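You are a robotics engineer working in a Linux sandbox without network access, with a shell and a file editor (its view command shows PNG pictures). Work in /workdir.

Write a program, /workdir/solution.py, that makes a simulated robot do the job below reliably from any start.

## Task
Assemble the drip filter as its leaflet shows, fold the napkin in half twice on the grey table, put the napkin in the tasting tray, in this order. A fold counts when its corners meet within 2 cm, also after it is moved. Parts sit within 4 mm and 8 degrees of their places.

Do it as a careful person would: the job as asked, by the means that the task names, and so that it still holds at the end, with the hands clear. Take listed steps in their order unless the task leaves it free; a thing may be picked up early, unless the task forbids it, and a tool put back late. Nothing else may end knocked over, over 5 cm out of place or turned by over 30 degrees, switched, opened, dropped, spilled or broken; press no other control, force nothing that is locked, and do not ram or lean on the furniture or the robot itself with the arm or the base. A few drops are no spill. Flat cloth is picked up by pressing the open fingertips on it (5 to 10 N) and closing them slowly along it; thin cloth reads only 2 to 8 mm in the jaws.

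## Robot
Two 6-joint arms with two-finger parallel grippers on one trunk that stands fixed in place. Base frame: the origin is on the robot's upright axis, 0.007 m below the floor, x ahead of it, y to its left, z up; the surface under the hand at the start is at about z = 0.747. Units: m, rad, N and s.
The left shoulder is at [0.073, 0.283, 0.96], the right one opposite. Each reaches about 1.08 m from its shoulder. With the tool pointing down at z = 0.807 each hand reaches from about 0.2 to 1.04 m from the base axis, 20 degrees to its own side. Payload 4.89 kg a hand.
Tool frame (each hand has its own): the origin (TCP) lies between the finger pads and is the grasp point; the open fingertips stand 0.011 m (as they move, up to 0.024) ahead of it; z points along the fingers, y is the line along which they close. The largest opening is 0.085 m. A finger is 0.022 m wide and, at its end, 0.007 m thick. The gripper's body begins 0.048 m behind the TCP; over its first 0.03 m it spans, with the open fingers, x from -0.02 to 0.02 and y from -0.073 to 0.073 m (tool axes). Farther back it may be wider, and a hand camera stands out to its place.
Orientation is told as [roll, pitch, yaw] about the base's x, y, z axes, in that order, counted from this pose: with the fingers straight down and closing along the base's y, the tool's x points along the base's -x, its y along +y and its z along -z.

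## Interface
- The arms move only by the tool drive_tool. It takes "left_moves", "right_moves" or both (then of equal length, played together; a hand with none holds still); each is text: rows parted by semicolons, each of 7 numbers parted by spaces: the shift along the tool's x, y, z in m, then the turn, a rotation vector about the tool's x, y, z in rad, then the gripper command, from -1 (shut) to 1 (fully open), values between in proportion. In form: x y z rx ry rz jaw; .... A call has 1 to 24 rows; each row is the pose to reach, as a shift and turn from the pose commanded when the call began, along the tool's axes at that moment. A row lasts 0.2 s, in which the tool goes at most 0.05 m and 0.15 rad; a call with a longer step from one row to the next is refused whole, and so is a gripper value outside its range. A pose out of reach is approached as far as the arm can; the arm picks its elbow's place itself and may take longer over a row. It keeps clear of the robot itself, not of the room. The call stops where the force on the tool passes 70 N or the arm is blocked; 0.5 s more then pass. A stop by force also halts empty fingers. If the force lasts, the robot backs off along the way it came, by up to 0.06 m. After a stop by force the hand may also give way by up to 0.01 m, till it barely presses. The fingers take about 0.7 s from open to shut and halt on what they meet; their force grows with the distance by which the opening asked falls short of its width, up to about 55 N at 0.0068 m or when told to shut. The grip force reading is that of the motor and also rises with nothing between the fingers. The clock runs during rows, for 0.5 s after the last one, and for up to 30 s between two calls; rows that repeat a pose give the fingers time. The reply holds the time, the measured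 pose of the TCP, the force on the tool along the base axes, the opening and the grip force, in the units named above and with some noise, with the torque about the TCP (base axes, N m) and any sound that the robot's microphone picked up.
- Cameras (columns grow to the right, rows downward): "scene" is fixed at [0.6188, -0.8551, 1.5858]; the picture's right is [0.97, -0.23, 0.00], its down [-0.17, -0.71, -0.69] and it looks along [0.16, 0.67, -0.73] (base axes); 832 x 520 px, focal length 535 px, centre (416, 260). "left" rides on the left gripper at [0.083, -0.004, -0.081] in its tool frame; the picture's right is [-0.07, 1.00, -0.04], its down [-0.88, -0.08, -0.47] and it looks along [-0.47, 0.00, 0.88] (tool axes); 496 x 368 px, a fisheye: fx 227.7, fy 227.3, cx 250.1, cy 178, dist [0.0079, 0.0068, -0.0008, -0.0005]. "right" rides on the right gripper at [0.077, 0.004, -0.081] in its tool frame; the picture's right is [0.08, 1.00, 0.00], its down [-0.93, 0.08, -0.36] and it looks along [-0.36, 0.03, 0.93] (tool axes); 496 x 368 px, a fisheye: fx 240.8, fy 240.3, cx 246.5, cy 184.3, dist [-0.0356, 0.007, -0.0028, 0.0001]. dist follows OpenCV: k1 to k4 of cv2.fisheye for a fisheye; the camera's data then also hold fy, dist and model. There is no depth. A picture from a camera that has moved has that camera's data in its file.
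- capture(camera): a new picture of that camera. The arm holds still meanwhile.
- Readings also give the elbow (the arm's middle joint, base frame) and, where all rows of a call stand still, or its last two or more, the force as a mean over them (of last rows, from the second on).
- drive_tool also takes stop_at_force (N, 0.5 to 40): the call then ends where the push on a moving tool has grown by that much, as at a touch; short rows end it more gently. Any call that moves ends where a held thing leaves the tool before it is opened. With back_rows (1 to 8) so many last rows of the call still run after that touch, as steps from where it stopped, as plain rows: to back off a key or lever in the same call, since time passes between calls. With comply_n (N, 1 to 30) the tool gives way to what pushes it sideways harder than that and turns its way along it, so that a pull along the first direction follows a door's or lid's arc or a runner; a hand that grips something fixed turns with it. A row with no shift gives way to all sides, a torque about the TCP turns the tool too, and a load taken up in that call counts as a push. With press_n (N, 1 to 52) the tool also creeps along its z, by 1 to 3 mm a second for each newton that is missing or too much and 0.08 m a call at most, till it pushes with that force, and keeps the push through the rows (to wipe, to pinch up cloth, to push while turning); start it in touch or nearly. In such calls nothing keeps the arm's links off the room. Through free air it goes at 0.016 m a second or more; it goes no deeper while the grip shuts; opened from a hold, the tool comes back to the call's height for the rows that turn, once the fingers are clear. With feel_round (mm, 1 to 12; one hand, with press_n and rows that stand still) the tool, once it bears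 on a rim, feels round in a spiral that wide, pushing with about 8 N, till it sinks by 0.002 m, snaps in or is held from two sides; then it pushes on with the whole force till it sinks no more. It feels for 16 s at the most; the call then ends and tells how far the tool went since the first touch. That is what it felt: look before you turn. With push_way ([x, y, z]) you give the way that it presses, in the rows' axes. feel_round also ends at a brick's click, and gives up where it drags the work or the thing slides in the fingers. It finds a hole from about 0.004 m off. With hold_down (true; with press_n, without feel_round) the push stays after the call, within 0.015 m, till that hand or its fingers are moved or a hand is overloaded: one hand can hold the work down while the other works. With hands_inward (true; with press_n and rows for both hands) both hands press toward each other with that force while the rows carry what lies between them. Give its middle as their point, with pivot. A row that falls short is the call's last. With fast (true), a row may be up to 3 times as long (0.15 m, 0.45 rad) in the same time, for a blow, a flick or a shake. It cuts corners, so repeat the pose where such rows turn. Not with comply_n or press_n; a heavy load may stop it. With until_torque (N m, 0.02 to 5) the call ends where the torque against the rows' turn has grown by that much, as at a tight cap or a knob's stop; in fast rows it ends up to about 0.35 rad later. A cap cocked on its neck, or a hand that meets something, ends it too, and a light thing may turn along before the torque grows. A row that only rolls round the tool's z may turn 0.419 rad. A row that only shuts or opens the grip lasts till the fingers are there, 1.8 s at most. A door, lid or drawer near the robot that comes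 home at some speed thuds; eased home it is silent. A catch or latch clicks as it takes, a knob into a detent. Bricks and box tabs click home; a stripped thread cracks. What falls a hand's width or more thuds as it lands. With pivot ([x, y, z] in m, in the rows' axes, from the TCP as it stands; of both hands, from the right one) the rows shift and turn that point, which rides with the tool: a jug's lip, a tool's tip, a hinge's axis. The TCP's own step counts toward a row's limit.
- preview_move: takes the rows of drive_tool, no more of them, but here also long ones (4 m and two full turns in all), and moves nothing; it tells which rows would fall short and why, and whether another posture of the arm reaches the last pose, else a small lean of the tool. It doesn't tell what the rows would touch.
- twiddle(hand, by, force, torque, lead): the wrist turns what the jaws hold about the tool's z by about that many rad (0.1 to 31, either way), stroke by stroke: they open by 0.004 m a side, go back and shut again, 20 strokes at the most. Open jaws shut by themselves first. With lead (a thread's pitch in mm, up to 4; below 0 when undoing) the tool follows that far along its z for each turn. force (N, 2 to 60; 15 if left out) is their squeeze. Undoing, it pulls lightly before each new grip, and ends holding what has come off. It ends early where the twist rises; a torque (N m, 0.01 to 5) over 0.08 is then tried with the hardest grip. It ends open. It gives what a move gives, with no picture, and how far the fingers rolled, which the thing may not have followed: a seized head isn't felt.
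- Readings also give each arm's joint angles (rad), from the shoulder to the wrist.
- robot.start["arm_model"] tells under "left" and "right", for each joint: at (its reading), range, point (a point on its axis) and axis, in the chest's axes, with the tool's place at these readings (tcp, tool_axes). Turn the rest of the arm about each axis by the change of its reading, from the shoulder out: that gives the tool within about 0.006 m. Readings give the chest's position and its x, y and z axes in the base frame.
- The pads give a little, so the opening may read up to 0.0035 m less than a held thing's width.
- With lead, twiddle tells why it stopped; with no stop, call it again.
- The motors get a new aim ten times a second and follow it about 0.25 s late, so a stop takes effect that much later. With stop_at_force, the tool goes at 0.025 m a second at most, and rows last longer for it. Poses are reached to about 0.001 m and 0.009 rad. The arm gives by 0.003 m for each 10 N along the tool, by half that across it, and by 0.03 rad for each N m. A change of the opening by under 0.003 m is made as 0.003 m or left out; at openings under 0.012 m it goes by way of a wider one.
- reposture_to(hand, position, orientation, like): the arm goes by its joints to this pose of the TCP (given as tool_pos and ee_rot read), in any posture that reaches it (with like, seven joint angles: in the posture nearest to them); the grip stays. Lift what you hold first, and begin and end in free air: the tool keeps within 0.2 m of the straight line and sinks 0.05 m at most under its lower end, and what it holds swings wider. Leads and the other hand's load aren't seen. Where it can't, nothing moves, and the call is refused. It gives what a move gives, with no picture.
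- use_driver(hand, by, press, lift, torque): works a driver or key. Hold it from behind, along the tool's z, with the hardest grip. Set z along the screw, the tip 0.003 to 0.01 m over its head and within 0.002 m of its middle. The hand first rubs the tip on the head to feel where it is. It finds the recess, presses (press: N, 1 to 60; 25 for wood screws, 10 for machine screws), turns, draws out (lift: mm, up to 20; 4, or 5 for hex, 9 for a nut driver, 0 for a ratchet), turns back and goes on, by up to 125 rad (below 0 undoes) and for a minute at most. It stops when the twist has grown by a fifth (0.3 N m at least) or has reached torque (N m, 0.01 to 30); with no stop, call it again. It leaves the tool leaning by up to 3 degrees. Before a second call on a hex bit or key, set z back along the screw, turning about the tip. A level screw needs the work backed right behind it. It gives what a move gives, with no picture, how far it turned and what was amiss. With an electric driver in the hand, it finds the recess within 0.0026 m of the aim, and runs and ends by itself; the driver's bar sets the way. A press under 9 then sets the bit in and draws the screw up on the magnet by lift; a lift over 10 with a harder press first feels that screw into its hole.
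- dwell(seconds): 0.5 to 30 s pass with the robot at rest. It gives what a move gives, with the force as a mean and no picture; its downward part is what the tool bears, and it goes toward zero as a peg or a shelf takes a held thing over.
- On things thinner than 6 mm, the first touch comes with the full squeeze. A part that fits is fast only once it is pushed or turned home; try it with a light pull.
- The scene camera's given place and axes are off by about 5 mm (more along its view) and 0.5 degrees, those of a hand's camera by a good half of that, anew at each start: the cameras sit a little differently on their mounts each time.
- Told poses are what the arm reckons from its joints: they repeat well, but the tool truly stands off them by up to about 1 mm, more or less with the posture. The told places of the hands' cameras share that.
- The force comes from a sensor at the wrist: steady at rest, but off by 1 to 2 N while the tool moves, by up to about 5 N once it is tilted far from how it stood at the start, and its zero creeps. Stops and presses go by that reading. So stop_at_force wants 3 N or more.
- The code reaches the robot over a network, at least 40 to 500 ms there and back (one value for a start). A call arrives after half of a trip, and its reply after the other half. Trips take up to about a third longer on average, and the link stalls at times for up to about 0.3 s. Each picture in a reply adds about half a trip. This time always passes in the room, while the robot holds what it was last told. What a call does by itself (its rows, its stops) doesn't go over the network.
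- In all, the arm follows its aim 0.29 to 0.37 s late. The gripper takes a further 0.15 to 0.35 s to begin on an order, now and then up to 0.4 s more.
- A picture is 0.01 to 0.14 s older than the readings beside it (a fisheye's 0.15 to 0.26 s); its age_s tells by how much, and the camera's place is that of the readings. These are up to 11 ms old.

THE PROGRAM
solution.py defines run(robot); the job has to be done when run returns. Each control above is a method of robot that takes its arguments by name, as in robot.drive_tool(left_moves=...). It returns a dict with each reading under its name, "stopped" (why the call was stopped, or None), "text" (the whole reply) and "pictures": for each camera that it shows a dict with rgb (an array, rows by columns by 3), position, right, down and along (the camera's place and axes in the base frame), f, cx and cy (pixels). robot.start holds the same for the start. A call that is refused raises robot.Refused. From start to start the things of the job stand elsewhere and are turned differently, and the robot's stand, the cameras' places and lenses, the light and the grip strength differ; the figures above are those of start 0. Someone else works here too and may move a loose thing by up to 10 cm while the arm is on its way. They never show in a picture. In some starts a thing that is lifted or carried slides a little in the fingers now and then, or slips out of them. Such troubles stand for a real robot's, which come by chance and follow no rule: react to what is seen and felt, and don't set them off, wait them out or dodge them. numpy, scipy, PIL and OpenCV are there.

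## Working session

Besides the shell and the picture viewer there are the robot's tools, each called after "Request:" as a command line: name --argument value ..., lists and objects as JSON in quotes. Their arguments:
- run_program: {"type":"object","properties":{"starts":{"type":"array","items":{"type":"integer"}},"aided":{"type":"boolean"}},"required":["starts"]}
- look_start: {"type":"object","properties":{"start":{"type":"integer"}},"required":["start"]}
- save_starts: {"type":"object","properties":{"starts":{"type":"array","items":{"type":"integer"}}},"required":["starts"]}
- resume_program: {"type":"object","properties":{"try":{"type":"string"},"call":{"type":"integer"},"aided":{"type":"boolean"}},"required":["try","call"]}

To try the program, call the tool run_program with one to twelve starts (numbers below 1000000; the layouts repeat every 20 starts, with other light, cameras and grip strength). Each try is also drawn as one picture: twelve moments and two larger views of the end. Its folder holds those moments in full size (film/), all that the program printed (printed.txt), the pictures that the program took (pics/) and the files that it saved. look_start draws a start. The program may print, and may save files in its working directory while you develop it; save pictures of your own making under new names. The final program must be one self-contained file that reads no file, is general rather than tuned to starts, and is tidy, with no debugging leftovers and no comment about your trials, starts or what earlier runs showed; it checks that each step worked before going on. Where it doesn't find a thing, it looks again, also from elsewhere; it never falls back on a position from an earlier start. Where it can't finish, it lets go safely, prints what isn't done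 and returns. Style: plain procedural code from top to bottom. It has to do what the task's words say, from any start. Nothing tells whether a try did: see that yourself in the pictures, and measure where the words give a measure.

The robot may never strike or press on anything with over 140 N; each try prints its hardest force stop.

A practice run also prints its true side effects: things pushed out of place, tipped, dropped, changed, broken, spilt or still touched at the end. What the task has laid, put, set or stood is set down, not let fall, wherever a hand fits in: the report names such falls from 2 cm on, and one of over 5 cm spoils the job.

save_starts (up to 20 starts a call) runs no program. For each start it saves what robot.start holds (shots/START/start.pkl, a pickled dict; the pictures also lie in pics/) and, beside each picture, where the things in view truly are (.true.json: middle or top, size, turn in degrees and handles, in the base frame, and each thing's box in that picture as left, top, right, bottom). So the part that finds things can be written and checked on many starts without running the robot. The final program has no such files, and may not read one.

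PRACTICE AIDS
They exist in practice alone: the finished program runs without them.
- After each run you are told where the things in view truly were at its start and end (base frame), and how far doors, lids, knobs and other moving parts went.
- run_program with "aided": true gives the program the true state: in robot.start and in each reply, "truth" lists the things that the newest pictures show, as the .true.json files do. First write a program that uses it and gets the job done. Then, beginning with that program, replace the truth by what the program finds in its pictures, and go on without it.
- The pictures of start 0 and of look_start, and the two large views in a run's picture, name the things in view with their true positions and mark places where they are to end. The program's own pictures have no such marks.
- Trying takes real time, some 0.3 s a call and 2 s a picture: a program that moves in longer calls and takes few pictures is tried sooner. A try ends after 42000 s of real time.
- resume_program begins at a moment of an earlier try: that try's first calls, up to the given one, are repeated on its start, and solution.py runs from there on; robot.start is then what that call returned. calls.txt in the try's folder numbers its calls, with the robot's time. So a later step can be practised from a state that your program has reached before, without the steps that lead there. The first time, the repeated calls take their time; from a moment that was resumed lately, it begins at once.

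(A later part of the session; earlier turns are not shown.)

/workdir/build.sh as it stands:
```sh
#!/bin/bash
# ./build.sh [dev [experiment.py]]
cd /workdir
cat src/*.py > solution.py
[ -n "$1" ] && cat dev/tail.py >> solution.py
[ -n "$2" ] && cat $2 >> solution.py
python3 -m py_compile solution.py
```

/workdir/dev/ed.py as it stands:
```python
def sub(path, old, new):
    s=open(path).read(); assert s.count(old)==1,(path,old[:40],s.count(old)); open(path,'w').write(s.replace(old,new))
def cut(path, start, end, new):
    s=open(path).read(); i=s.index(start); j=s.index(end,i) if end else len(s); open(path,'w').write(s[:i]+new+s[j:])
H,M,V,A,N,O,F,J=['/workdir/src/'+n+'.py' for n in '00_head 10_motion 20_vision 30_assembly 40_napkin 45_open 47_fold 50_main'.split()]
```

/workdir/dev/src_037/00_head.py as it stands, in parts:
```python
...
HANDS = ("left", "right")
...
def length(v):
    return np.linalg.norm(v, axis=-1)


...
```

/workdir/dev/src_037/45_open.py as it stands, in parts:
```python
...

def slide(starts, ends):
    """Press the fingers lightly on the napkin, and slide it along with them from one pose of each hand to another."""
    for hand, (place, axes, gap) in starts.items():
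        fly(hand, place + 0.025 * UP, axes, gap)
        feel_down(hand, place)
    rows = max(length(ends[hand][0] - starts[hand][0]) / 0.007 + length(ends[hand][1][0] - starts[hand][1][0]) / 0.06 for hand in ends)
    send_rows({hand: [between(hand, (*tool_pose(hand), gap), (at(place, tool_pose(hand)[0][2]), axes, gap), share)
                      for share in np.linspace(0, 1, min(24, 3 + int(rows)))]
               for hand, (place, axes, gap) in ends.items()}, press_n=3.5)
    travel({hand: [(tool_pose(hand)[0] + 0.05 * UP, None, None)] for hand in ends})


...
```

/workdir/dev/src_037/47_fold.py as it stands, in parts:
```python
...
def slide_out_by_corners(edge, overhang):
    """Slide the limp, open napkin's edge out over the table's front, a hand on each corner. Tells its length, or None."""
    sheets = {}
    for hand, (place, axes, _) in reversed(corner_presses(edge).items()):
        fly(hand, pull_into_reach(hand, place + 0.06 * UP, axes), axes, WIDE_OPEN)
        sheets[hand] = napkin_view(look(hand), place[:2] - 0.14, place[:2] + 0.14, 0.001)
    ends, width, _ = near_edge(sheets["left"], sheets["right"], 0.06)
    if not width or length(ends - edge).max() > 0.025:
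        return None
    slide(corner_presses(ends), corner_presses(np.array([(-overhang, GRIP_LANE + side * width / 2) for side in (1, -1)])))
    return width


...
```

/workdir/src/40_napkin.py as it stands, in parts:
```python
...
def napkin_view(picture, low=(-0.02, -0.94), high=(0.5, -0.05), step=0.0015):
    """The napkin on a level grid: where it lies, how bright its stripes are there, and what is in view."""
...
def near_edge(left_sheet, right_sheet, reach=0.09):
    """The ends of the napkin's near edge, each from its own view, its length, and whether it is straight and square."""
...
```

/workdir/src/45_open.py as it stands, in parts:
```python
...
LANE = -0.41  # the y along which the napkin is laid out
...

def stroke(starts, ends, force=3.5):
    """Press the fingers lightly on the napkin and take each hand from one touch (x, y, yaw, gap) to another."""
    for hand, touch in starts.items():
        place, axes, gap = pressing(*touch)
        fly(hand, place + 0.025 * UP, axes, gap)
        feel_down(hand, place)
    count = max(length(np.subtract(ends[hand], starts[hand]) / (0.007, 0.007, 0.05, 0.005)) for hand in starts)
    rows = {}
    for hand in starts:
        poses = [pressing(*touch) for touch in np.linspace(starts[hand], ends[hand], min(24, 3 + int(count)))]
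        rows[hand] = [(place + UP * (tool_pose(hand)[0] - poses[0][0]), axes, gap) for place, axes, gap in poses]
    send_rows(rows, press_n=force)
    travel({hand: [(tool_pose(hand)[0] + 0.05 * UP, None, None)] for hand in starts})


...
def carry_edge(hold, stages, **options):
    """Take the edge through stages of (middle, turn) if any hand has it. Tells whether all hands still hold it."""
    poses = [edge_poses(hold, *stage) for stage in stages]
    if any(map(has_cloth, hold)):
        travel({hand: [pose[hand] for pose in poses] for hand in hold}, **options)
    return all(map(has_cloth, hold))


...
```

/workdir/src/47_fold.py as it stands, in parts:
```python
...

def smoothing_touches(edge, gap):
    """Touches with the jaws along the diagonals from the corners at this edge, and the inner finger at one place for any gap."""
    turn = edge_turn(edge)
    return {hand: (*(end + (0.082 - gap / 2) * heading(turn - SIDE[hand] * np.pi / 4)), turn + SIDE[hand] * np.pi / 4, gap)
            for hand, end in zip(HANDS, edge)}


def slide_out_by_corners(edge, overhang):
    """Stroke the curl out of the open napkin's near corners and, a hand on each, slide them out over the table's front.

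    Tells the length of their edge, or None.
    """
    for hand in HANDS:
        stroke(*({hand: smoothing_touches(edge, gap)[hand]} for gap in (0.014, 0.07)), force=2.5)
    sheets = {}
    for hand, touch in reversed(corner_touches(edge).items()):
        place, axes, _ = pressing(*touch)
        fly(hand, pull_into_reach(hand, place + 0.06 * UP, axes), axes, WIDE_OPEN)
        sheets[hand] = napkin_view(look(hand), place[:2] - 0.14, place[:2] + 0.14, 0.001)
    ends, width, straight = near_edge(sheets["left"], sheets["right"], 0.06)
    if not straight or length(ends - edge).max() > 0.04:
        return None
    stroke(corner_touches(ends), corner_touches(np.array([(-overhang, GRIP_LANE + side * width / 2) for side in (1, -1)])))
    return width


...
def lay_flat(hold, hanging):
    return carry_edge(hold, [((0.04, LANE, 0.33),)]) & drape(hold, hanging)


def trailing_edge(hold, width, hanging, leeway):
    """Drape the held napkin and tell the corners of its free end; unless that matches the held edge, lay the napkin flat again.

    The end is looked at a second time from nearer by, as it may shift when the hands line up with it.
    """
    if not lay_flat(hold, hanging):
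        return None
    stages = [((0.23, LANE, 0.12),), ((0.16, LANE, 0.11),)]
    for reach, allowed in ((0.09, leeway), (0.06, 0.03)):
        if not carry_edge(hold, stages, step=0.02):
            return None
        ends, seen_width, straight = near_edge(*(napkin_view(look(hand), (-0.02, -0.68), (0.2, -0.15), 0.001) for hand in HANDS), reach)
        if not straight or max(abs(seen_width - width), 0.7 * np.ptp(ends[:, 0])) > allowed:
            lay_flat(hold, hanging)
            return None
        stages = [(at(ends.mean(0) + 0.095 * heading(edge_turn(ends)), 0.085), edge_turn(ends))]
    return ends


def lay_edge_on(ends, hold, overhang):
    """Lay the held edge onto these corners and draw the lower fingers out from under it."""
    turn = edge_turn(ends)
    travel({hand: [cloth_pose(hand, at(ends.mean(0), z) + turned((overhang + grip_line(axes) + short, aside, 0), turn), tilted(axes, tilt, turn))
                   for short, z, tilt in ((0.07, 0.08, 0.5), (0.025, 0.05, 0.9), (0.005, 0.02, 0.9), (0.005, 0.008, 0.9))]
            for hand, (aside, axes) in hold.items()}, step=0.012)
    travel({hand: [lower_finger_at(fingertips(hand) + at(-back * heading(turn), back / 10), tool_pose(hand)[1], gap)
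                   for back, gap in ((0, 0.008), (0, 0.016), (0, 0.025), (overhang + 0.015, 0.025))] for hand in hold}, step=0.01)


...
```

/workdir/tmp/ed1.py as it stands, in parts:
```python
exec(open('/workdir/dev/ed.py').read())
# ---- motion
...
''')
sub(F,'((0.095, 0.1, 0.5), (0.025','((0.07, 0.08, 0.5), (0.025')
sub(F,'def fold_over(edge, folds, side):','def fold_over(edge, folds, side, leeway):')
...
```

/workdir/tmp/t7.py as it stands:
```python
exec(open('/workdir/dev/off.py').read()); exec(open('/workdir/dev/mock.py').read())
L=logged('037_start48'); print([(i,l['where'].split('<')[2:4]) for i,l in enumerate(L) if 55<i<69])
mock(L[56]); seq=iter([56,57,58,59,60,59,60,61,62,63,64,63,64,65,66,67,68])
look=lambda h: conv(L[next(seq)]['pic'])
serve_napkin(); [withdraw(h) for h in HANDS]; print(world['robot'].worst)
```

View /workdir/tmp/a.png

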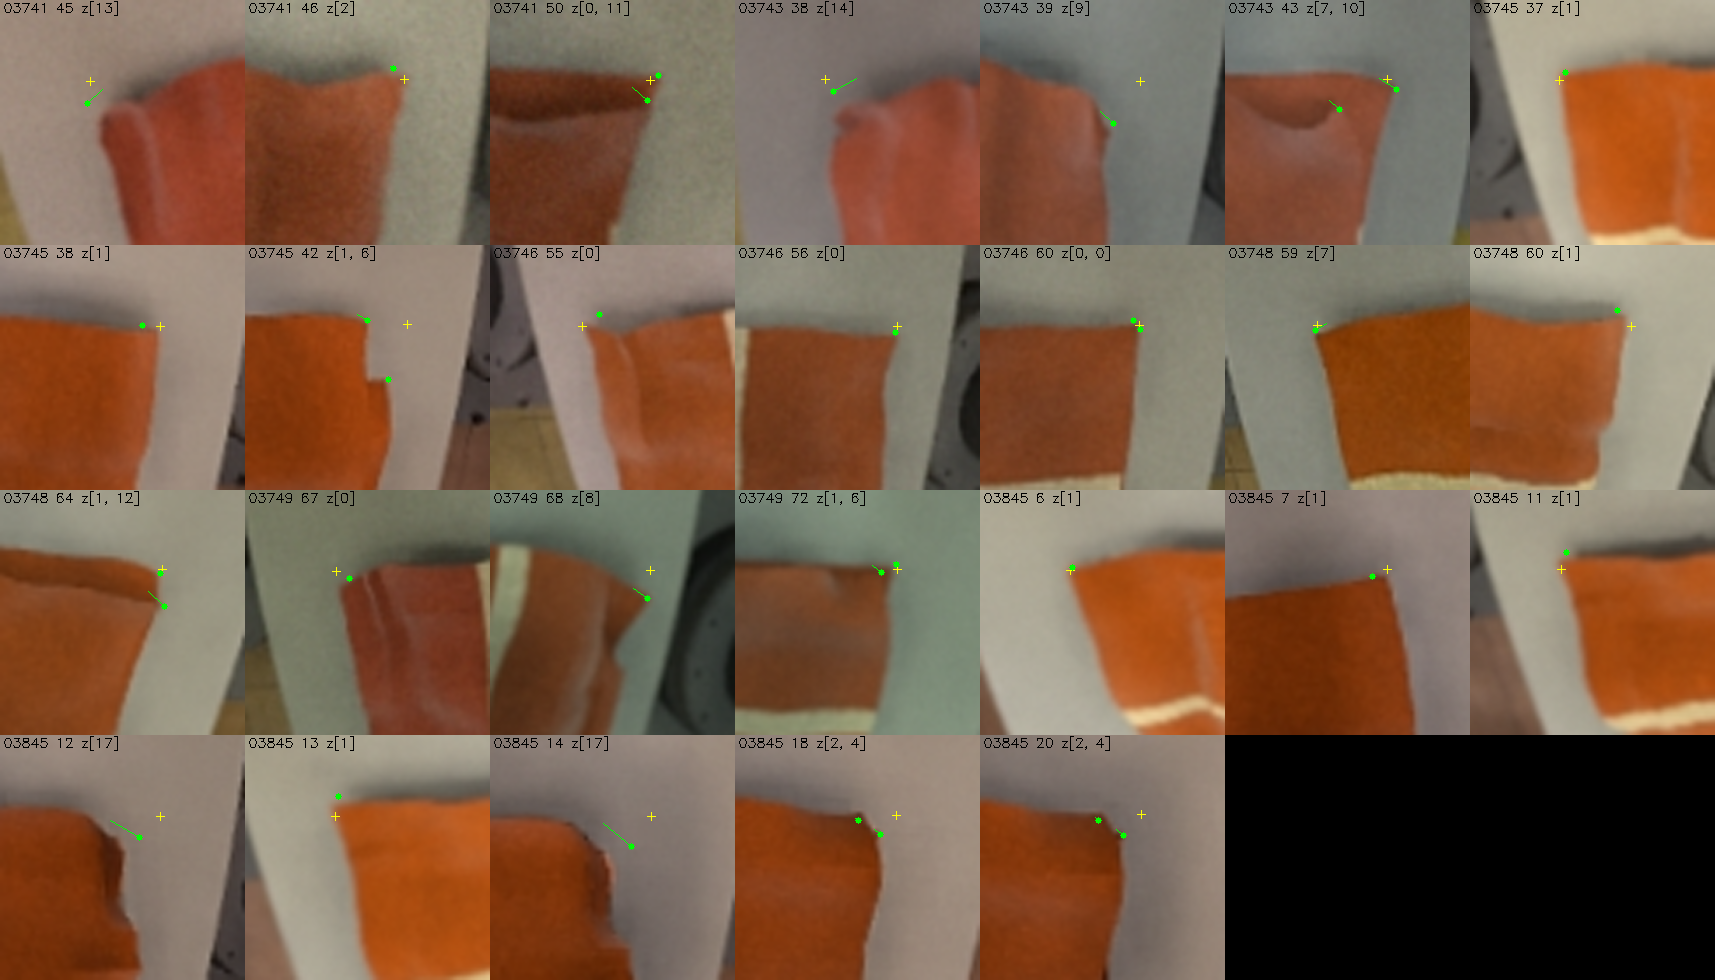

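```bash
cd /workdir && python3 - <<'E'
exec(open('/workdir/dev/ed.py').read())
cut(F,'def smoothing_touches(','''    sheets = {}''','''def slide_out_by_corners(edge, overhang):
    """Slide the limp, open napkin's edge out over the table's front, a hand on each corner. Tells its length, or None."""
''')
sub(F,'length(ends - edge).max() > 0.04','length(ends - edge).max() > 0.025')
sub(F,'near_edge(sheets["left"], sheets["right"], 0.06)','near_edge(sheets["left"], sheets["right"], 0.07)')
cut(F,'def trailing_edge(','def lay_edge_on(','''def trailing_edge(hold, width, hanging, leeway):
    """Drape the held napkin and tell the corners of its free end; unless that matches the held edge, lay the napkin flat again."""
    if lay_flat(hold, hanging) and carry_edge(hold, [((0.23, LANE, 0.12),), ((0.16, LANE, 0.11),)], step=0.02):
        ends, seen_width, straight = near_edge(*(napkin_view(look(hand), (-0.02, -0.68), (0.2, -0.15), 0.001) for hand in HANDS))
        if straight and max(abs(seen_width - width), 0.7 * np.ptp(ends[:, 0])) < leeway:
            return ends
        lay_flat(hold, hanging)
    return None


''')
sub(F,'((0.07, 0.08, 0.5), (0.025','((0.095, 0.1, 0.5), (0.025')
sub(O,'def stroke(starts, ends, force=3.5):','def slide(starts, ends):')
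sub(O,'press_n=force)\n    travel','press_n=3.5)\n    travel')
sub(O,'and take each hand from one touch','and slide it along from one touch of each hand')
for f in (O,F):
    s=open(f).read(); open(f,'w').write(s.replace('stroke(','slide('))
E
sed -i 's/59,60,59,60/59,60/; s/63,64,63,64/63,64/' tmp/t7.py; python3 tmp/t7.py | tail -12 | cut -c1-100; ./build.sh dev; cp -r src dev/src_040
```

```text
shut [0.0015, 0.0015]
edge 0.326 straight 1.000 own 1.00 1.00 [ 0.04365627 -0.24009741] [ 0.0424145  -0.56564979] bulge 0.
sides [0.32295983 0.15877865 0.32406198 0.15757437] of 0.164 0.328 area 0.97
sides [0.15757437 0.32295983 0.15877865 0.32406198] of 0.164 0.328 area 0.97
edge 0.159 straight 1.000 own 1.00 1.00 [ 0.01588621 -0.28541934] [ 0.01786606 -0.44481137] bulge 0.
shut [0.0015, 0.0015]
edge 0.168 straight 1.000 own 1.00 1.00 [ 0.04879024 -0.31175534] [ 0.04530017 -0.47974795] bulge 0.
sides [0.16175819 0.1589519  0.16372669 0.15821895] of 0.164 0.164 area 0.98
edge 0.162 straight 1.000 own 1.00 1.00 [ 0.01806198 -0.27858371] [ 0.01753944 -0.4402286 ] bulge 0.
shut [0.0015]
sides [0.16107776 0.1594088  0.16608417 0.16220727] of 0.164 0.164 area 1.00
{'room': (-0.012, 'put_in_trayr'), 'arms': (-0.024, 'grip_edge'), 'spare': (0.018, 'drapel')}
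```

Request:
run_program --starts '[51,52,53,55,56,57,58,59,60,62,67,70]' --aided true

```text
start 51: the program ran to its end; ended at 722 s after 357 calls; force stops 0; side effects: none; picture: runs/040_start51/film.png
truly, at the start (base frame, m): coaster middle [0.768, 0.064, 0.745], turned -161.0 degrees; tasting glass middle [0.99, 0.015, 0.779], turned 50.0 degrees; filter plate middle [0.74, 0.241, 0.748], turned -29.0 degrees; filter cup middle [0.689, 0.338, 0.765], turned 165.0 degrees; filter press middle [0.945, 0.262, 0.76], turned -156.0 degrees; filter lid middle [0.623, 0.19, 0.753], turned -141.0 degrees; napkin middle [0.804, -0.149, 0.755], its own corners [[0.773, -0.104, 0.739], [0.775, -0.063, 0.762], [0.919, -0.159, 0.739], [0.74, -0.248, 0.739]], 33% lying open; grey table top [0.955, -0.055, 0.739], turned -79.0 degrees; tasting tray top [0.863, -0.426, 0.744], turned -67.0 degrees; coffee cylinder middle [0.775, 0.444, 0.768], turned -81.0 degrees; drip spreader middle [0.708, 0.497, 0.748], turned -37.0 degrees; tower lid middle [0.564, 0.443, 0.753], turned -86.0 degrees; water vessel middle [0.621, 0.543, 0.774], turned -102.0 degrees; tasting tray middle [0.863, -0.426, 0.754], turned -67.0 degrees; ceramic filter middle [0.724, 0.575, 0.777], turned -39.0 degrees; drip flask middle [0.825, 0.585, 0.773], turned -122.0 degrees
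truly, at the end (base frame, m): coaster middle [0.824, 0.332, 0.745], turned -176.0 degrees; tasting glass middle [0.824, 0.332, 0.786], turned 58.0 degrees; filter plate middle [0.824, 0.332, 0.829], turned -22.0 degrees; filter cup middle [0.824, 0.331, 0.855], turned -148.0 degrees; filter lid middle [0.824, 0.332, 0.889], turned -129.0 degrees; napkin middle [0.861, -0.429, 0.746], its own corners [[0.813, -0.528, 0.748], [0.815, -0.529, 0.748], [0.813, -0.53, 0.745], [0.809, -0.522, 0.745]], 26% lying open; grey table top [0.955, -0.055, 0.739], turned -79.0 degrees; tasting tray top [0.863, -0.426, 0.744], turned -67.0 degrees; drip spreader middle [0.708, 0.497, 0.748], turned -37.0 degrees; ceramic filter middle [0.724, 0.575, 0.777], turned -39.0 degrees; coffee cylinder middle [0.775, 0.444, 0.768], turned -81.0 degrees

start 52: the program ran to its end; ended at 1130 s after 461 calls; force stops 0; side effects: none; picture: runs/040_start52/film.png
truly, at the start (base frame, m): coaster middle [0.901, 0.272, 0.75], turned 86.0 degrees; tasting glass middle [0.798, 0.341, 0.781], turned -106.0 degrees; filter plate middle [0.713, 0.214, 0.752], turned 85.0 degrees; filter cup middle [0.636, 0.328, 0.768], turned 109.0 degrees; filter press middle [0.618, 0.129, 0.763], turned -104.0 degrees; filter lid middle [0.835, 0.143, 0.757], turned 88.0 degrees; napkin middle [0.843, -0.033, 0.76], its own corners [[0.808, 0.007, 0.745], [0.862, 0.06, 0.76], [1.002, -0.012, 0.745], [0.811, -0.127, 0.745]], 36% lying open; grey table top [0.949, -0.017, 0.744], turned -84.0 degrees; tasting tray top [0.833, -0.365, 0.749], turned -84.0 degrees; tower lid middle [0.648, 0.471, 0.758], turned -123.0 degrees; drip spreader middle [0.738, 0.557, 0.753], turned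 -100.0 degrees; coffee cylinder middle [0.879, 0.541, 0.774], turned -37.0 degrees; water vessel middle [0.689, 0.628, 0.781], turned -51.0 degrees; ceramic filter middle [0.763, 0.631, 0.78], turned -46.0 degrees; drip flask middle [0.869, 0.625, 0.779], turned -42.0 degrees; tasting tray middle [0.833, -0.365, 0.758], turned -84.0 degrees
truly, at the end (base frame, m): coaster middle [0.848, 0.376, 0.75], turned 70.0 degrees; tasting glass middle [0.849, 0.376, 0.786], turned -107.0 degrees; filter plate middle [0.848, 0.377, 0.825], turned 99.0 degrees; filter cup middle [0.848, 0.378, 0.848], turned 112.0 degrees; filter lid middle [0.847, 0.378, 0.879], turned 104.0 degrees; napkin middle [0.83, -0.369, 0.756], its own corners [[0.759, -0.446, 0.752], [0.76, -0.452, 0.75], [0.752, -0.455, 0.75], [0.766, -0.45, 0.753]], 25% lying open; grey table top [0.949, -0.017, 0.744], turned -84.0 degrees; tasting tray top [0.833, -0.365, 0.749], turned -84.0 degrees; tower lid middle [0.648, 0.471, 0.758], turned -123.0 degrees; water vessel middle [0.689, 0.628, 0.781], turned -51.0 degrees; knurled dome nut middle [0.647, 0.699, 0.756], turned -37.0 degrees; knurled dome nut middle [0.563, 0.751, 0.756], turned -101.0 degrees; drip spreader middle [0.738, 0.557, 0.753], turned -100.0 degrees; tower pillar middle [0.711, 0.688, 0.773], turned -82.0 degrees

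start 53: the program ran to its end; ended at 799 s after 362 calls; force stops 0; side effects: none; picture: runs/040_start53/film.png
truly, at the start (base frame, m): coaster middle [0.932, 0.272, 0.749], turned -153.0 degrees; tasting glass middle [0.803, 0.236, 0.781], turned -20.0 degrees; filter plate middle [0.7, 0.205, 0.751], turned -18.0 degrees; filter cup middle [0.872, 0.364, 0.767], turned -135.0 degrees; filter press middle [0.903, 0.067, 0.762], turned -107.0 degrees; filter lid middle [0.729, 0.081, 0.756], turned 164.0 degrees; napkin middle [0.837, -0.096, 0.759], its own corners [[0.766, -0.083, 0.743], [0.81, 0.003, 0.749], [0.926, -0.008, 0.743], [0.82, -0.241, 0.743]], 35% lying open; grey table top [0.972, -0.067, 0.742], turned -83.0 degrees; tasting tray top [0.845, -0.427, 0.747], turned -89.0 degrees; tasting tray middle [0.845, -0.427, 0.756], turned -89.0 degrees; tower lid middle [0.658, 0.511, 0.756], turned -122.0 degrees; drip spreader middle [0.757, 0.505, 0.751], turned -109.0 degrees; coffee cylinder middle [0.886, 0.496, 0.771], turned -49.0 degrees
truly, at the end (base frame, m): coaster middle [0.866, 0.324, 0.749], turned -176.0 degrees; tasting glass middle [0.867, 0.325, 0.786], turned -12.0 degrees; filter plate middle [0.868, 0.325, 0.827], turned -6.0 degrees; filter cup middle [0.868, 0.326, 0.851], turned -91.0 degrees; filter lid middle [0.868, 0.325, 0.883], turned -175.0 degrees; napkin middle [0.842, -0.433, 0.75], its own corners [[0.761, -0.507, 0.748], [0.764, -0.511, 0.753], [0.762, -0.508, 0.75], [0.763, -0.507, 0.749]], 26% lying open; grey table top [0.972, -0.067, 0.742], turned -83.0 degrees; tasting tray top [0.845, -0.427, 0.747], turned -89.0 degrees; knurled dome nut middle [0.591, 0.601, 0.754],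 turned -29.0 degrees; tower lid middle [0.658, 0.511, 0.756], turned -122.0 degrees; tower pillar middle [0.63, 0.658, 0.774], turned -89.0 degrees; water vessel middle [0.677, 0.6, 0.778], turned -70.0 degrees; knurled dome nut middle [0.571, 0.701, 0.754], turned -86.0 degrees; tower pillar middle [0.695, 0.689, 0.774], turned -32.0 degrees; drip spreader middle [0.757, 0.505, 0.751], turned -109.0 degrees; ceramic filter middle [0.776, 0.574, 0.782], turned -81.0 degrees

start 55: the program ran to its end; ended at 1773 s after 741 calls; force stops 0; side effects: none; picture: runs/040_start55/film.png
truly, at the start (base frame, m): coaster middle [0.943, -0.202, 0.746], turned -153.0 degrees; tasting glass middle [0.956, 0.063, 0.778], turned 146.0 degrees; filter plate middle [0.739, 0.052, 0.748], turned 89.0 degrees; filter cup middle [0.742, -0.25, 0.764], turned 37.0 degrees; filter press middle [0.906, -0.111, 0.759], turned -54.0 degrees; filter lid middle [0.82, -0.044, 0.754], turned -89.0 degrees; napkin middle [0.793, -0.384, 0.758], its own corners [[0.765, -0.339, 0.741], [0.889, -0.357, 0.742], [0.942, -0.401, 0.741], [0.692, -0.452, 0.741]], 29% lying open; grey table top [0.918, -0.354, 0.74], turned -96.0 degrees; tasting tray top [0.764, -0.675, 0.745], turned -96.0 degrees; knurled dome nut middle [0.697, 0.501, 0.751], turned -145.0 degrees; tasting tray middle [0.764, -0.675, 0.755], turned -96.0 degrees; tower pillar middle [0.747, 0.483, 0.772], turned -73.0 degrees; knurled dome nut middle [0.71, 0.374, 0.751], turned -81.0 degrees; tower pillar middle [0.758, 0.552, 0.772], turned -137.0 degrees
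truly, at the end (base frame, m): coaster middle [0.85, 0.053, 0.746], turned -141.0 degrees; tasting glass middle [0.85, 0.053, 0.783], turned 143.0 degrees; filter plate middle [0.85, 0.053, 0.823], turned 93.0 degrees; filter cup middle [0.851, 0.052, 0.847], turned 154.0 degrees; filter lid middle [0.85, 0.053, 0.878], turned -60.0 degrees; napkin middle [0.761, -0.676, 0.749], its own corners [[0.676, -0.739, 0.747], [0.674, -0.736, 0.758], [0.68, -0.747, 0.756], [0.675, -0.745, 0.756]], 26% lying open; grey table top [0.918, -0.354, 0.74], turned -96.0 degrees; tasting tray top [0.764, -0.675, 0.745], turned -96.0 degrees; knurled dome nut middle [0.697, 0.501, 0.751], turned -145.0 degrees; tower pillar middle [0.747, 0.483, 0.772], turned -73.0 degrees; knurled dome nut middle [0.71, 0.374, 0.751], turned -81.0 degrees; tower pillar middle [0.758, 0.552, 0.772], turned -137.0 degrees

start 56: the program ran to its end; ended at 1191 s after 552 calls; force stops 0; side effects: none; picture: runs/040_start56/film.png
truly, at the start (base frame, m): coaster middle [0.922, -0.225, 0.744], turned -29.0 degrees; tasting glass middle [0.921, -0.086, 0.775], turned -28.0 degrees; filter plate middle [0.812, -0.003, 0.746], turned -39.0 degrees; filter cup middle [0.988, -0.152, 0.762], turned 72.0 degrees; filter press middle [0.768, -0.121, 0.757], turned -18.0 degrees; filter lid middle [0.72, 0.011, 0.751], turned 161.0 degrees; napkin middle [0.796, -0.433, 0.752], its own corners [[0.784, -0.375, 0.739], [0.847, -0.347, 0.744], [0.869, -0.529, 0.739], [0.671, -0.472, 0.739]], 35% lying open; grey table top [0.869, -0.397, 0.738], turned -104.0 degrees; tasting tray top [0.66, -0.696, 0.743], turned -102.0 degrees; tasting tray middle [0.66, -0.696, 0.751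], turned -102.0 degrees; tower lid middle [0.736, 0.25, 0.752], turned -49.0 degrees
truly, at the end (base frame, m): coaster middle [0.848, 0.032, 0.744], turned -8.0 degrees; tasting glass middle [0.849, 0.032, 0.781], turned -13.0 degrees; filter plate middle [0.85, 0.031, 0.82], turned -13.0 degrees; filter cup middle [0.851, 0.03, 0.843], turned 92.0 degrees; filter lid middle [0.851, 0.03, 0.875], turned 166.0 degrees; napkin middle [0.658, -0.699, 0.745], its own corners [[0.564, -0.752, 0.747], [0.563, -0.756, 0.743], [0.569, -0.755, 0.748], [0.569, -0.759, 0.746]], 26% lying open; grey table top [0.869, -0.397, 0.738], turned -104.0 degrees; tasting tray top [0.66, -0.696, 0.743], turned -102.0 degrees; tasting tray middle [0.66, -0.696, 0.751], turned -102.0 degrees

start 57: the program ran to its end; ended at 955 s after 388 calls; force stops 0; side effects: none; picture: runs/040_start57/film.png
truly, at the start (base frame, m): coaster middle [0.651, 0.15, 0.753], turned -174.0 degrees; tasting glass middle [0.959, 0.024, 0.788], turned 73.0 degrees; filter plate middle [0.709, 0.252, 0.756], turned -118.0 degrees; filter cup middle [0.767, -0.026, 0.773], turned 8.0 degrees; filter press middle [0.849, 0.168, 0.768], turned -30.0 degrees; filter lid middle [0.67, -0.002, 0.761], turned 70.0 degrees; napkin middle [0.765, -0.22, 0.762], its own corners [[0.713, -0.196, 0.747], [0.765, -0.121, 0.747], [0.913, -0.215, 0.747], [0.707, -0.351, 0.75]], 38% lying open; grey table top [0.904, -0.204, 0.747], turned -95.0 degrees; tasting tray top [0.664, -0.511, 0.751], turned -95.0 degrees; tower lid middle [0.662, 0.389, 0.761], turned -77.0 degrees; tasting tray middle [0.664, -0.511, 0.76], turned -95.0 degrees; water vessel middle [0.723, 0.457, 0.783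], turned -67.0 degrees
truly, at the end (base frame, m): coaster middle [0.877, 0.196, 0.753], turned -164.0 degrees; tasting glass middle [0.876, 0.197, 0.794], turned 82.0 degrees; filter plate middle [0.878, 0.196, 0.837], turned -119.0 degrees; filter cup middle [0.878, 0.196, 0.863], turned 25.0 degrees; filter lid middle [0.879, 0.197, 0.898], turned 89.0 degrees; napkin middle [0.673, -0.517, 0.754], its own corners [[0.587, -0.581, 0.755], [0.589, -0.586, 0.755], [0.589, -0.586, 0.753], [0.588, -0.585, 0.754]], 26% lying open; grey table top [0.904, -0.204, 0.747], turned -95.0 degrees; tasting tray top [0.664, -0.511, 0.751], turned -95.0 degrees; tasting tray middle [0.664, -0.511, 0.76], turned -95.0 degrees; tower lid middle [0.662, 0.389, 0.761], turned -77.0 degrees; water vessel middle [0.723, 0.457, 0.783], turned -67.0 degrees; tower pillar middle [0.751, 0.559, 0.775], turned -147.0 degrees; tower pillar middle [0.796, 0.549, 0.775], turned -112.0 degrees

start 58: the program ran to its end; ended at 856 s after 416 calls; force stops 0; side effects: none; picture: runs/040_start58/film.png
truly, at the start (base frame, m): coaster middle [0.788, -0.119, 0.752], turned 169.0 degrees; tasting glass middle [0.993, 0.135, 0.784], turned -41.0 degrees; filter plate middle [0.701, 0.132, 0.754], turned -167.0 degrees; filter cup middle [0.998, -0.025, 0.77], turned -16.0 degrees; filter press middle [0.746, 0.05, 0.765], turned 132.0 degrees; filter lid middle [0.822, 0.01, 0.759], turned 105.0 degrees; napkin middle [0.814, -0.275, 0.762], its own corners [[0.794, -0.242, 0.746], [0.853, -0.191, 0.746], [0.919, -0.271, 0.763], [0.727, -0.361, 0.746]], 25% lying open; grey table top [0.939, -0.269, 0.745], turned -94.0 degrees; tasting tray top [0.759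, -0.6, 0.75], turned -103.0 degrees; tower lid middle [0.693, 0.28, 0.759], turned -123.0 degrees; water vessel middle [0.767, 0.39, 0.786], turned -57.0 degrees
truly, at the end (base frame, m): coaster middle [0.868, 0.135, 0.752], turned 163.0 degrees; tasting glass middle [0.869, 0.135, 0.79], turned -44.0 degrees; filter plate middle [0.868, 0.136, 0.831], turned -164.0 degrees; filter cup middle [0.868, 0.136, 0.855], turned 3.0 degrees; filter lid middle [0.868, 0.136, 0.888], turned 115.0 degrees; napkin middle [0.756, -0.605, 0.753], its own corners [[0.664, -0.659, 0.752], [0.66, -0.662, 0.751], [0.658, -0.662, 0.75], [0.663, -0.664, 0.755]], 26% lying open; grey table top [0.939, -0.269, 0.745], turned -94.0 degrees; tasting tray top [0.759, -0.6, 0.75], turned -103.0 degrees; knurled dome nut middle [0.697, 0.469, 0.756], turned -82.0 degrees; knurled dome nut middle [0.686, 0.569, 0.756], turned -59.0 degrees; water vessel middle [0.767, 0.39, 0.786], turned -57.0 degrees; tower pillar middle [0.768, 0.573, 0.775], turned -98.0 degrees; tower lid middle [0.693, 0.28, 0.759], turned -123.0 degrees; tower pillar middle [0.798, 0.532, 0.775], turned -78.0 degrees; tasting tray middle [0.759, -0.6, 0.758], turned -103.0 degrees

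start 59: the program ran to its end; ended at 1742 s after 664 calls; force stops 0; side effects: none; picture: runs/040_start59/film.png
truly, at the start (base frame, m): coaster middle [0.823, 0.174, 0.74], turned -86.0 degrees; tasting glass middle [0.92, 0.035, 0.775], turned -48.0 degrees; filter plate middle [0.95, 0.299, 0.742], turned 100.0 degrees; filter cup middle [0.682, 0.208, 0.76], turned 92.0 degrees; filter press middle [0.676, 0.314, 0.754], turned -9.0 degrees; filter lid middle [0.747, 0.312, 0.748], turned -76.0 degrees; napkin middle [0.823, -0.111, 0.75], its own corners [[0.788, -0.073, 0.733], [0.852, -0.089, 0.779], [0.944, -0.068, 0.733], [0.753, -0.204, 0.733]], 32% lying open; grey table top [0.96, -0.091, 0.733], turned -86.0 degrees; tasting tray top [0.822, -0.448, 0.737], turned -84.0 degrees; tower lid middle [0.644, 0.446, 0.747], turned -88.0 degrees; drip spreader middle [0.756, 0.486, 0.741], turned -62.0 degrees; water vessel middle [0.663, 0.537, 0.767], turned -117.0 degrees; coffee cylinder middle [0.918, 0.435, 0.762], turned -83.0 degrees; ceramic filter middle [0.785, 0.566, 0.772], turned -99.0 degrees; tower pillar middle [0.724, 0.616, 0.765], turned -83.0 degrees; drip flask middle [0.905, 0.57, 0.764], turned -86.0 degrees
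truly, at the end (base frame, m): coaster middle [0.872, 0.302, 0.74], turned -103.0 degrees; tasting glass middle [0.871, 0.302, 0.781], turned 127.0 degrees; filter plate middle [0.872, 0.302, 0.826], turned 100.0 degrees; filter cup middle [0.872, 0.302, 0.852], turned 103.0 degrees; filter lid middle [0.873, 0.302, 0.887], turned -76.0 degrees; napkin middle [0.819, -0.453, 0.741], its own corners [[0.744, -0.539, 0.739], [0.75, -0.536, 0.74], [0.752, -0.533, 0.741], [0.747, -0.536, 0.738]], 25% lying open; grey table top [0.96, -0.091, 0.733], turned -86.0 degrees; tasting tray top [0.822, -0.448, 0.737], turned -84.0 degrees; water vessel middle [0.663, 0.537, 0.767], turned -117.0 degrees; tower lid middle [0.644, 0.446, 0.747], turned -88.0 degrees; knurled dome nut middle [0.588, 0.646, 0.744], turned -68.0 degrees; knurled dome nut middle [0.638, 0.676, 0.744], turned -135.0 degrees; tower pillar middle [0.724, 0.616, 0.765], turned -83.0 degrees; drip spreader middle [0.756, 0.486, 0.741], turned -62.0 degrees; tower pillar middle [0.692, 0.706, 0.765], turned -70.0 degrees

start 60: the program ran to its end; ended at 1333 s after 540 calls; force stops 0; side effects: none; picture: runs/040_start60/film.png
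truly, at the start (base frame, m): coaster middle [0.932, 0.117, 0.753], turned -28.0 degrees; tasting glass middle [0.859, 0.391, 0.785], turned -75.0 degrees; filter plate middle [0.64, 0.238, 0.755], turned 139.0 degrees; filter cup middle [0.915, 0.199, 0.771], turned -176.0 degrees; filter press middle [0.691, 0.343, 0.766], turned 3.0 degrees; filter lid middle [0.594, 0.333, 0.76], turned 37.0 degrees; napkin middle [0.814, -0.053, 0.763], its own corners [[0.787, -0.008, 0.748], [0.835, 0.042, 0.764], [0.899, -0.027, 0.749], [0.724, -0.156, 0.748]], 31% lying open; grey table top [0.942, -0.001, 0.747], turned -78.0 degrees; tasting tray top [0.867, -0.36, 0.752], turned -78.0 degrees; tower lid middle [0.572, 0.465, 0.761], turned -71.0 degrees; drip spreader middle [0.684, 0.545, 0.756], turned -84.0 degrees; water vessel middle [0.606, 0.595, 0.787], turned -111.0 degrees; ceramic filter middle [0.678, 0.619, 0.786], turned -95.0 degrees; coffee cylinder middle [0.828, 0.562, 0.776], turned -54.0 degrees; tower pillar middle [0.589, 0.68, 0.778], turned -99.0 degrees; drip flask middle [0.797, 0.647, 0.779], turned -123.0 degrees
truly, at the end (base frame, m): coaster middle [0.798, 0.374, 0.753], turned 10.0 degrees; tasting glass middle [0.798, 0.373, 0.79], turned -74.0 degrees; filter plate middle [0.799, 0.374, 0.83], turned 151.0 degrees; filter cup middle [0.799, 0.374, 0.854], turned -165.0 degrees; filter lid middle [0.8, 0.374, 0.886], turned 42.0 degrees; napkin middle [0.864, -0.366, 0.755], its own corners [[0.799, -0.458, 0.757], [0.8, -0.455, 0.756], [0.801, -0.457, 0.758], [0.798, -0.451, 0.758]], 27% lying open; grey table top [0.942, -0.001, 0.747], turned -78.0 degrees; tasting tray top [0.867, -0.36, 0.752], turned -78.0 degrees; tower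 lid middle [0.572, 0.465, 0.761], turned -71.0 degrees; water vessel middle [0.606, 0.595, 0.787], turned -111.0 degrees; tower pillar middle [0.589, 0.68, 0.778], turned -99.0 degrees; drip spreader middle [0.684, 0.545, 0.756], turned -84.0 degrees; knurled dome nut middle [0.542, 0.71, 0.758], turned -55.0 degrees; ceramic filter middle [0.678, 0.619, 0.786], turned -95.0 degrees; knurled dome nut middle [0.466, 0.765, 0.758], turned -67.0 degrees; tower pillar middle [0.571, 0.78, 0.778], turned -77.0 degrees

start 62: the program ran to its end; ended at 1046 s after 503 calls; force stops 0; side effects: none; picture: runs/040_start62/film.png
truly, at the start (base frame, m): coaster middle [0.728, 0.262, 0.757], turned 108.0 degrees; tasting glass middle [0.911, 0.255, 0.79], turned 14.0 degrees; filter plate middle [0.698, 0.031, 0.759], turned -64.0 degrees; filter cup middle [0.795, -0.025, 0.776], turned 76.0 degrees; filter press middle [0.748, 0.126, 0.771], turned 48.0 degrees; filter lid middle [0.919, 0.13, 0.764], turned -104.0 degrees; napkin middle [0.893, -0.13, 0.769], its own corners [[0.887, -0.081, 0.75], [0.928, -0.029, 0.762], [0.98, -0.127, 0.75], [0.771, -0.206, 0.75]], 25% lying open; grey table top [1.002, -0.096, 0.75], turned -82.0 degrees; tasting tray top [0.925, -0.434, 0.755], turned -84.0 degrees; tower lid middle [0.699, 0.409, 0.764], turned -33.0 degrees; tasting tray middle [0.925, -0.434, 0.763], turned -84.0 degrees; coffee cylinder middle [0.829, 0.41, 0.776], turned -52.0 degrees
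truly, at the end (base frame, m): coaster middle [0.911, 0.348, 0.757], turned 107.0 degrees; tasting glass middle [0.912, 0.349, 0.797], turned 19.0 degrees; filter plate middle [0.912, 0.35, 0.84], turned -40.0 degrees; filter cup middle [0.796, -0.024, 0.776], turned 81.0 degrees; filter press middle [0.748, 0.126, 0.771], turned 48.0 degrees; filter lid middle [0.919, 0.13, 0.764], turned -104.0 degrees; napkin middle [0.893, -0.13, 0.769], its own corners [[0.887, -0.081, 0.75], [0.928, -0.029, 0.762], [0.98, -0.127, 0.75], [0.771, -0.206, 0.75]], 25% lying open; grey table top [1.002, -0.096, 0.75], turned -82.0 degrees; tasting tray top [0.925, -0.434, 0.755], turned -84.0 degrees; knurled dome nut middle [0.598, 0.642, 0.761], turned -76.0 degrees; water vessel middle [0.703, 0.52, 0.786], turned -32.0 degrees; tower lid middle [0.699, 0.409, 0.764], turned -33.0 degrees; drip spreader middle [0.778, 0.475, 0.758], turned -97.0 degrees; ceramic filter middle [0.786, 0.552, 0.788], turned -25.0 degrees
Giving up: the cup won't go into its place

start 67: the program ran to its end; ended at 1092 s after 496 calls; force stops 0; side effects: none; picture: runs/040_start67/film.png
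truly, at the start (base frame, m): coaster middle [0.887, 0.069, 0.749], turned -96.0 degrees; tasting glass middle [0.992, 0.064, 0.782], turned -115.0 degrees; filter plate middle [0.845, -0.058, 0.751], turned -69.0 degrees; filter cup middle [0.641, -0.002, 0.768], turned -54.0 degrees; filter press middle [0.789, 0.075, 0.763], turned -126.0 degrees; filter lid middle [0.67, 0.193, 0.757], turned -100.0 degrees; napkin middle [0.755, -0.27, 0.757], its own corners [[0.724, -0.227, 0.744], [0.793, -0.176, 0.744], [0.845, -0.302, 0.749], [0.653, -0.339, 0.744]], 35% lying open; grey table top [0.885, -0.265, 0.743], turned -100.0 degrees; tasting tray top [0.646, -0.56, 0.748], turned -99.0 degrees; tasting tray middle [0.646, -0.56, 0.756], turned -99.0 degrees; tower lid middle [0.76, 0.337, 0.757], turned -131.0 degrees
truly, at the end (base frame, m): coaster middle [0.886, 0.146, 0.749], turned -136.0 degrees; tasting glass middle [0.887, 0.145, 0.788], turned -113.0 degrees; filter plate middle [0.887, 0.145, 0.829], turned -56.0 degrees; filter cup middle [0.887, 0.145, 0.853], turned -37.0 degrees; filter lid middle [0.887, 0.145, 0.886], turned -97.0 degrees; napkin middle [0.645, -0.561, 0.752], its own corners [[0.551, -0.616, 0.748], [0.559, -0.601, 0.748], [0.557, -0.622, 0.76], [0.553, -0.614, 0.754]], 26% lying open; grey table top [0.885, -0.265, 0.743], turned -100.0 degrees; tasting tray top [0.646, -0.56, 0.748], turned -99.0 degrees; tasting tray middle [0.646, -0.56, 0.756], turned -99.0 degrees; water vessel middle [0.735, 0.454, 0.778], turned -80.0 degrees; knurled dome nut middle [0.755, 0.594, 0.754], turned -67.0 degrees; knurled dome nut middle [0.774, 0.546, 0.754], turned -90.0 degrees

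start 70: the program ran to its end; ended at 931 s after 397 calls; force stops 0; side effects: none; picture: runs/040_start70/film.png
truly, at the start (base frame, m): coaster middle [0.771, 0.063, 0.755], turned -40.0 degrees; tasting glass middle [0.64, 0.079, 0.789], turned -64.0 degrees; filter plate middle [0.96, -0.074, 0.757], turned -54.0 degrees; filter cup middle [0.844, 0.242, 0.774], turned 42.0 degrees; filter press middle [0.634, 0.21, 0.769], turned -128.0 degrees; filter lid middle [0.863, 0.057, 0.762], turned 76.0 degrees; napkin middle [0.824, -0.182, 0.765], its own corners [[0.791, -0.15, 0.748], [0.853, -0.09, 0.748], [0.942, -0.176, 0.748], [0.756, -0.311, 0.748]], 32% lying open; grey table top [0.914, -0.171, 0.748], turned -92.0 degrees; tasting tray top [0.752, -0.5, 0.753], turned -92.0 degrees; tower lid middle [0.71, 0.371, 0.762], turned -121.0 degrees; tasting tray middle [0.752, -0.5, 0.761], turned -92.0 degrees; drip spreader middle [0.795, 0.416, 0.757], turned -55.0 degrees; coffee cylinder middle [0.865, 0.368, 0.775], turned -53.0 degrees; water vessel middle [0.71, 0.529, 0.783], turned -112.0 degrees
truly, at the end (base frame, m): coaster middle [0.868, 0.229, 0.755], turned -53.0 degrees; tasting glass middle [0.869, 0.229, 0.795], turned -43.0 degrees; filter plate middle [0.869, 0.229, 0.838], turned -59.0 degrees; filter cup middle [0.87, 0.229, 0.864], turned 73.0 degrees; filter lid middle [0.871, 0.23, 0.899], turned 90.0 degrees; napkin middle [0.751, -0.507, 0.756], its own corners [[0.67, -0.574, 0.762], [0.675, -0.584, 0.761], [0.668, -0.576, 0.753], [0.678, -0.582, 0.761]], 25% lying open; grey table top [0.914, -0.171, 0.748], turned -92.0 degrees; tasting tray top [0.752, -0.5, 0.753], turned -92.0 degrees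; tower lid middle [0.71, 0.371, 0.762], turned -121.0 degrees; tasting tray middle [0.752, -0.5, 0.761], turned -92.0 degrees
```

```bash
cd /workdir; python3 dev/res.py 040; python3 dev/fq.py 040
```

```text
51 722s LFFT lost[] search0 miss0 high[13.6 13.5 13.4 13.3 13.6 13.2 13.5 13.4 20.7 13.4 7.2 7.1 0.1 0.3 0.9 0.7 1.0] cpu 20 | off 2 tilt 0 dz -1 0 0 1 0 1 | spread 10 tray [-3. -3.]
52 1130s LLFFFFFFT lost[] search1 miss0 high[0.1 -0.2 2.3 1.2 0.0 -0.1] cpu 31 | off 1 tilt 0 dz -0 -0 -0 0 0 0 | spread 15 tray [-3. -4.]
53 798s LFFFFT lost[] search0 miss0 high[0.0 0.3 0.7 0.7 0.7] cpu 19 | off 1 tilt 0 dz 0 0 1 1 1 1 | spread 7 tray [-4. -6.]
55 1773s LLLLLFLLFFFLLLLLFFFT lost[] search0 miss0 high[-0.1 -0.1 0.1 0.4 -0.0] cpu 56 | off 1 tilt 0 dz -0 -1 -0 0 1 -0 | spread 13 tray [-3. -1.]
56 1191s LLLLLLFFT lost[] search0 miss0 high[-0.1 0.8 5.8 6.0 6.0 5.9 5.9 5.9 5.9 6.2 5.9 6.0 0.3 0.2 0.7 0.5] cpu 36 | off 1 tilt 0 dz 0 0 0 -0 1 1 | spread 9 tray [-1. -3.]
57 955s LLLFFFT lost[] search0 miss0 high[0.3 0.5 0.9 0.8 0.9] cpu 27 | off 2 tilt 0 dz -1 0 -0 0 1 1 | spread 6 tray [ 9. -5.]
58 856s LLLLFFT lost[] search0 miss0 high[-0.1 0.8 3.5 3.5 3.3 3.7 3.4 3.6 3.8 3.6 5.4 3.2 1.0 0.8] cpu 26 | off 1 tilt 0 dz 0 -0 0 0 1 0 | spread 7 tray [-3. -5.]
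59 1741s LFFFFFLFFFFFLFFFFFLFFFFFLFFFT lost[] search1 miss0 high[0.0 -0.5 0.4 0.4 0.5] cpu 46 | off 1 tilt 0 dz 0 -0 1 0 1 -0 | spread 10 tray [-3. -5.]
60 1333s LLLLFLFFFFFLFFT lost[] search1 miss0 high[0.1 0.6 6.2 5.9 6.1 5.6 6.1 0.4 0.2 0.9 0.8] cpu 42 | off 1 tilt 0 dz -0 -0 0 1 1 1 | spread 7 tray [-4. -5.]
62 1046s  lost['coaster'] search11 miss0 high[0.0 0.1] cpu 53 | off 392 tilt 0 dz 0 1 1 -88 -90 -135 | spread 237 tray [  7. 306.] Giving up: the cup won't go into its place
67 1092s LLLFLLLLFFFT lost[] search0 miss0 high[0.2 0.5 0.8 0.6 0.6] cpu 37 | off 1 tilt 0 dz -1 -0 0 0 0 0 | spread 24 tray [-1. -1.]
70 931s LLLFFT lost['coaster', 'carry_edge'] search1 miss0 high[1.8 0.6 0.1 0.5 -1.6] cpu 35 | off 1 tilt 0 dz 0 -0 -0 1 1 1 | spread 14 tray [-1. -7.]
040_start51 held .321 trail .326 st 1.000 own .85 .99 x 22 skew -2 off -2 z [13,0] moved [[-1,3],[0,-1]] err [[-1,-1,1],[-7,5,4]] seen [[-4,5],[-8,0]]
040_start51 held .156 trail .170 st 1.000 own 1.00 1.00 x 32 skew -11 off -13 z [1,0] moved [[-1,-1],[0,0]] err [[2,-5,5],[5,4,5]]
040_start52 held .317 trail .326 st .999 own 1.00 1.00 x 32 skew +4 off -3 z [1,1] moved [[1,0],[-2,-1]] err [[5,4,3],[8,13,1]] seen [[-4,1],[4,2]]
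040_start52 held .164 trail .157 st .999 own 1.00 1.00 x 43 skew -8 off -12 z [1,3] moved [[-1,0],[-2,0]] err [[-4,8,3],[9,6,2]]
040_start53 held .335 trail .332 st 1.000 own 1.00 1.00 x 42 skew -17 off -13 z [1,1] moved [[-1,-1],[-1,1]] err [[-1,-2,3],[-2,-1,1]] seen [[-2,-1],[-4,0]]
040_start53 held .163 trail .170 st 1.000 own 1.00 1.00 x 50 skew -2 off +4 z [5,1] moved [[1,-2],[1,0]] err [[-2,2,1],[2,0,5]]
040_start55 held .298 trail .306 st .997 own .77 1.00 x 25 skew +8 off -4 z [15,1] moved [[4,0],[-11,-2]] err [[-8,-27,-2],[10,-2,0]] seen [[-6,-16],[-5,-1]]
040_start55 held .329 trail .320 st .999 own 1.00 .96 x 44 skew -9 off -1 z [5,1] moved [[-1,1],[-4,0]] err [[3,7,-2],[-19,-8,6]] seen [[-7,3],[-22,-11]]
040_start55 held .160 trail .160 st 1.000 own 1.00 1.00 x 61 skew -9 off -3 z [12,6] moved [[-24,-11],[-10,4]] err [[1,-8,1],[5,-5,10]]
040_start56 held .322 trail .324 st .999 own .77 .99 x 38 skew +9 off +6 z [21,1] moved [[-6,0],[0,0]] err [[3,1,3],[-1,9,6]] seen [[-5,7],[-3,-3]]
040_start56 held .156 trail .166 st 1.000 own 1.00 1.00 x 50 skew +6 off +16 z [10,1] moved [[-1,0],[0,0]] err [[1,-1,4],[4,2,1]]
040_start57 held .332 trail .324 st .999 own 1.00 .95 x 35 skew -11 off -10 z [0,0] moved [[0,0],[0,0]] err [[-4,-4,2],[-8,3,0]] seen [[-8,-2],[-8,4]]
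040_start57 held .160 trail .170 st 1.000 own 1.00 1.00 x 45 skew +3 off +13 z [4,4] moved [[-1,-1],[0,0]] err [[-1,7,0],[0,3,1]]
040_start58 held .330 trail .329 st 1.000 own 1.00 1.00 x 45 skew +4 off +2 z [1,6] moved [[0,0],[-1,-1]] err [[-5,-1,4],[-2,-2,1]] seen [[0,3],[0,-4]]
040_start58 held .162 trail .171 st 1.000 own 1.00 1.00 x 41 skew +5 off +11 z [3,1] moved [[-1,0],[0,0]] err [[2,6,1],[3,3,5]]
040_start59 held .342 trail .333 st 1.000 own 1.00 1.00 x 58 skew -1 off -4 z [0,6] moved [[0,0],[-4,0]] err [[5,-3,1],[-3,10,2]] seen [[0,1],[-1,3]]
040_start59 held .161 trail .168 st 1.000 own 1.00 1.00 x 59 skew +0 off +0 z [0,1] moved [[0,-1],[0,0]] err [[4,6,4],[3,3,1]]
040_start60 held .326 trail .327 st .999 own 1.00 1.00 x 31 skew -10 off -16 z [2,2] moved [[-1,0],[-3,1]] err [[-7,-4,0],[1,7,1]] seen [[-4,-1],[-7,6]]
040_start60 held .160 trail .161 st .999 own 1.00 1.00 x 44 skew +0 off +9 z [5,9] moved [[1,-1],[0,0]] err [[-4,7,2],[-1,3,0]]
040_start67 held .329 trail .327 st 1.000 own 1.00 1.00 x 44 skew +6 off -5 z [3,1] moved [[-1,0],[-3,0]] err [[-7,-10,7],[-3,3,2]] seen [[-5,-4],[-4,-1]]
040_start67 held .157 trail .168 st 1.000 own 1.00 1.00 x 50 skew +14 off +30 z [1,2] moved [[0,0],[0,0]] err [[0,9,3],[3,4,11]]
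040_start70 held .317 trail .314 st .996 own .82 1.00 x 29 skew +4 off +6 z [9,1] moved [[-3,2],[-4,3]] err [[-6,-7,5],[8,1,17]] seen [[-9,0],[-3,-3]]
040_start70 held .164 trail .161 st .999 own 1.00 .99 x 30 skew -3 off +3 z [0,10] moved [[-1,0],[-1,-1]] err [[1,2,9],[0,2,0]]
```

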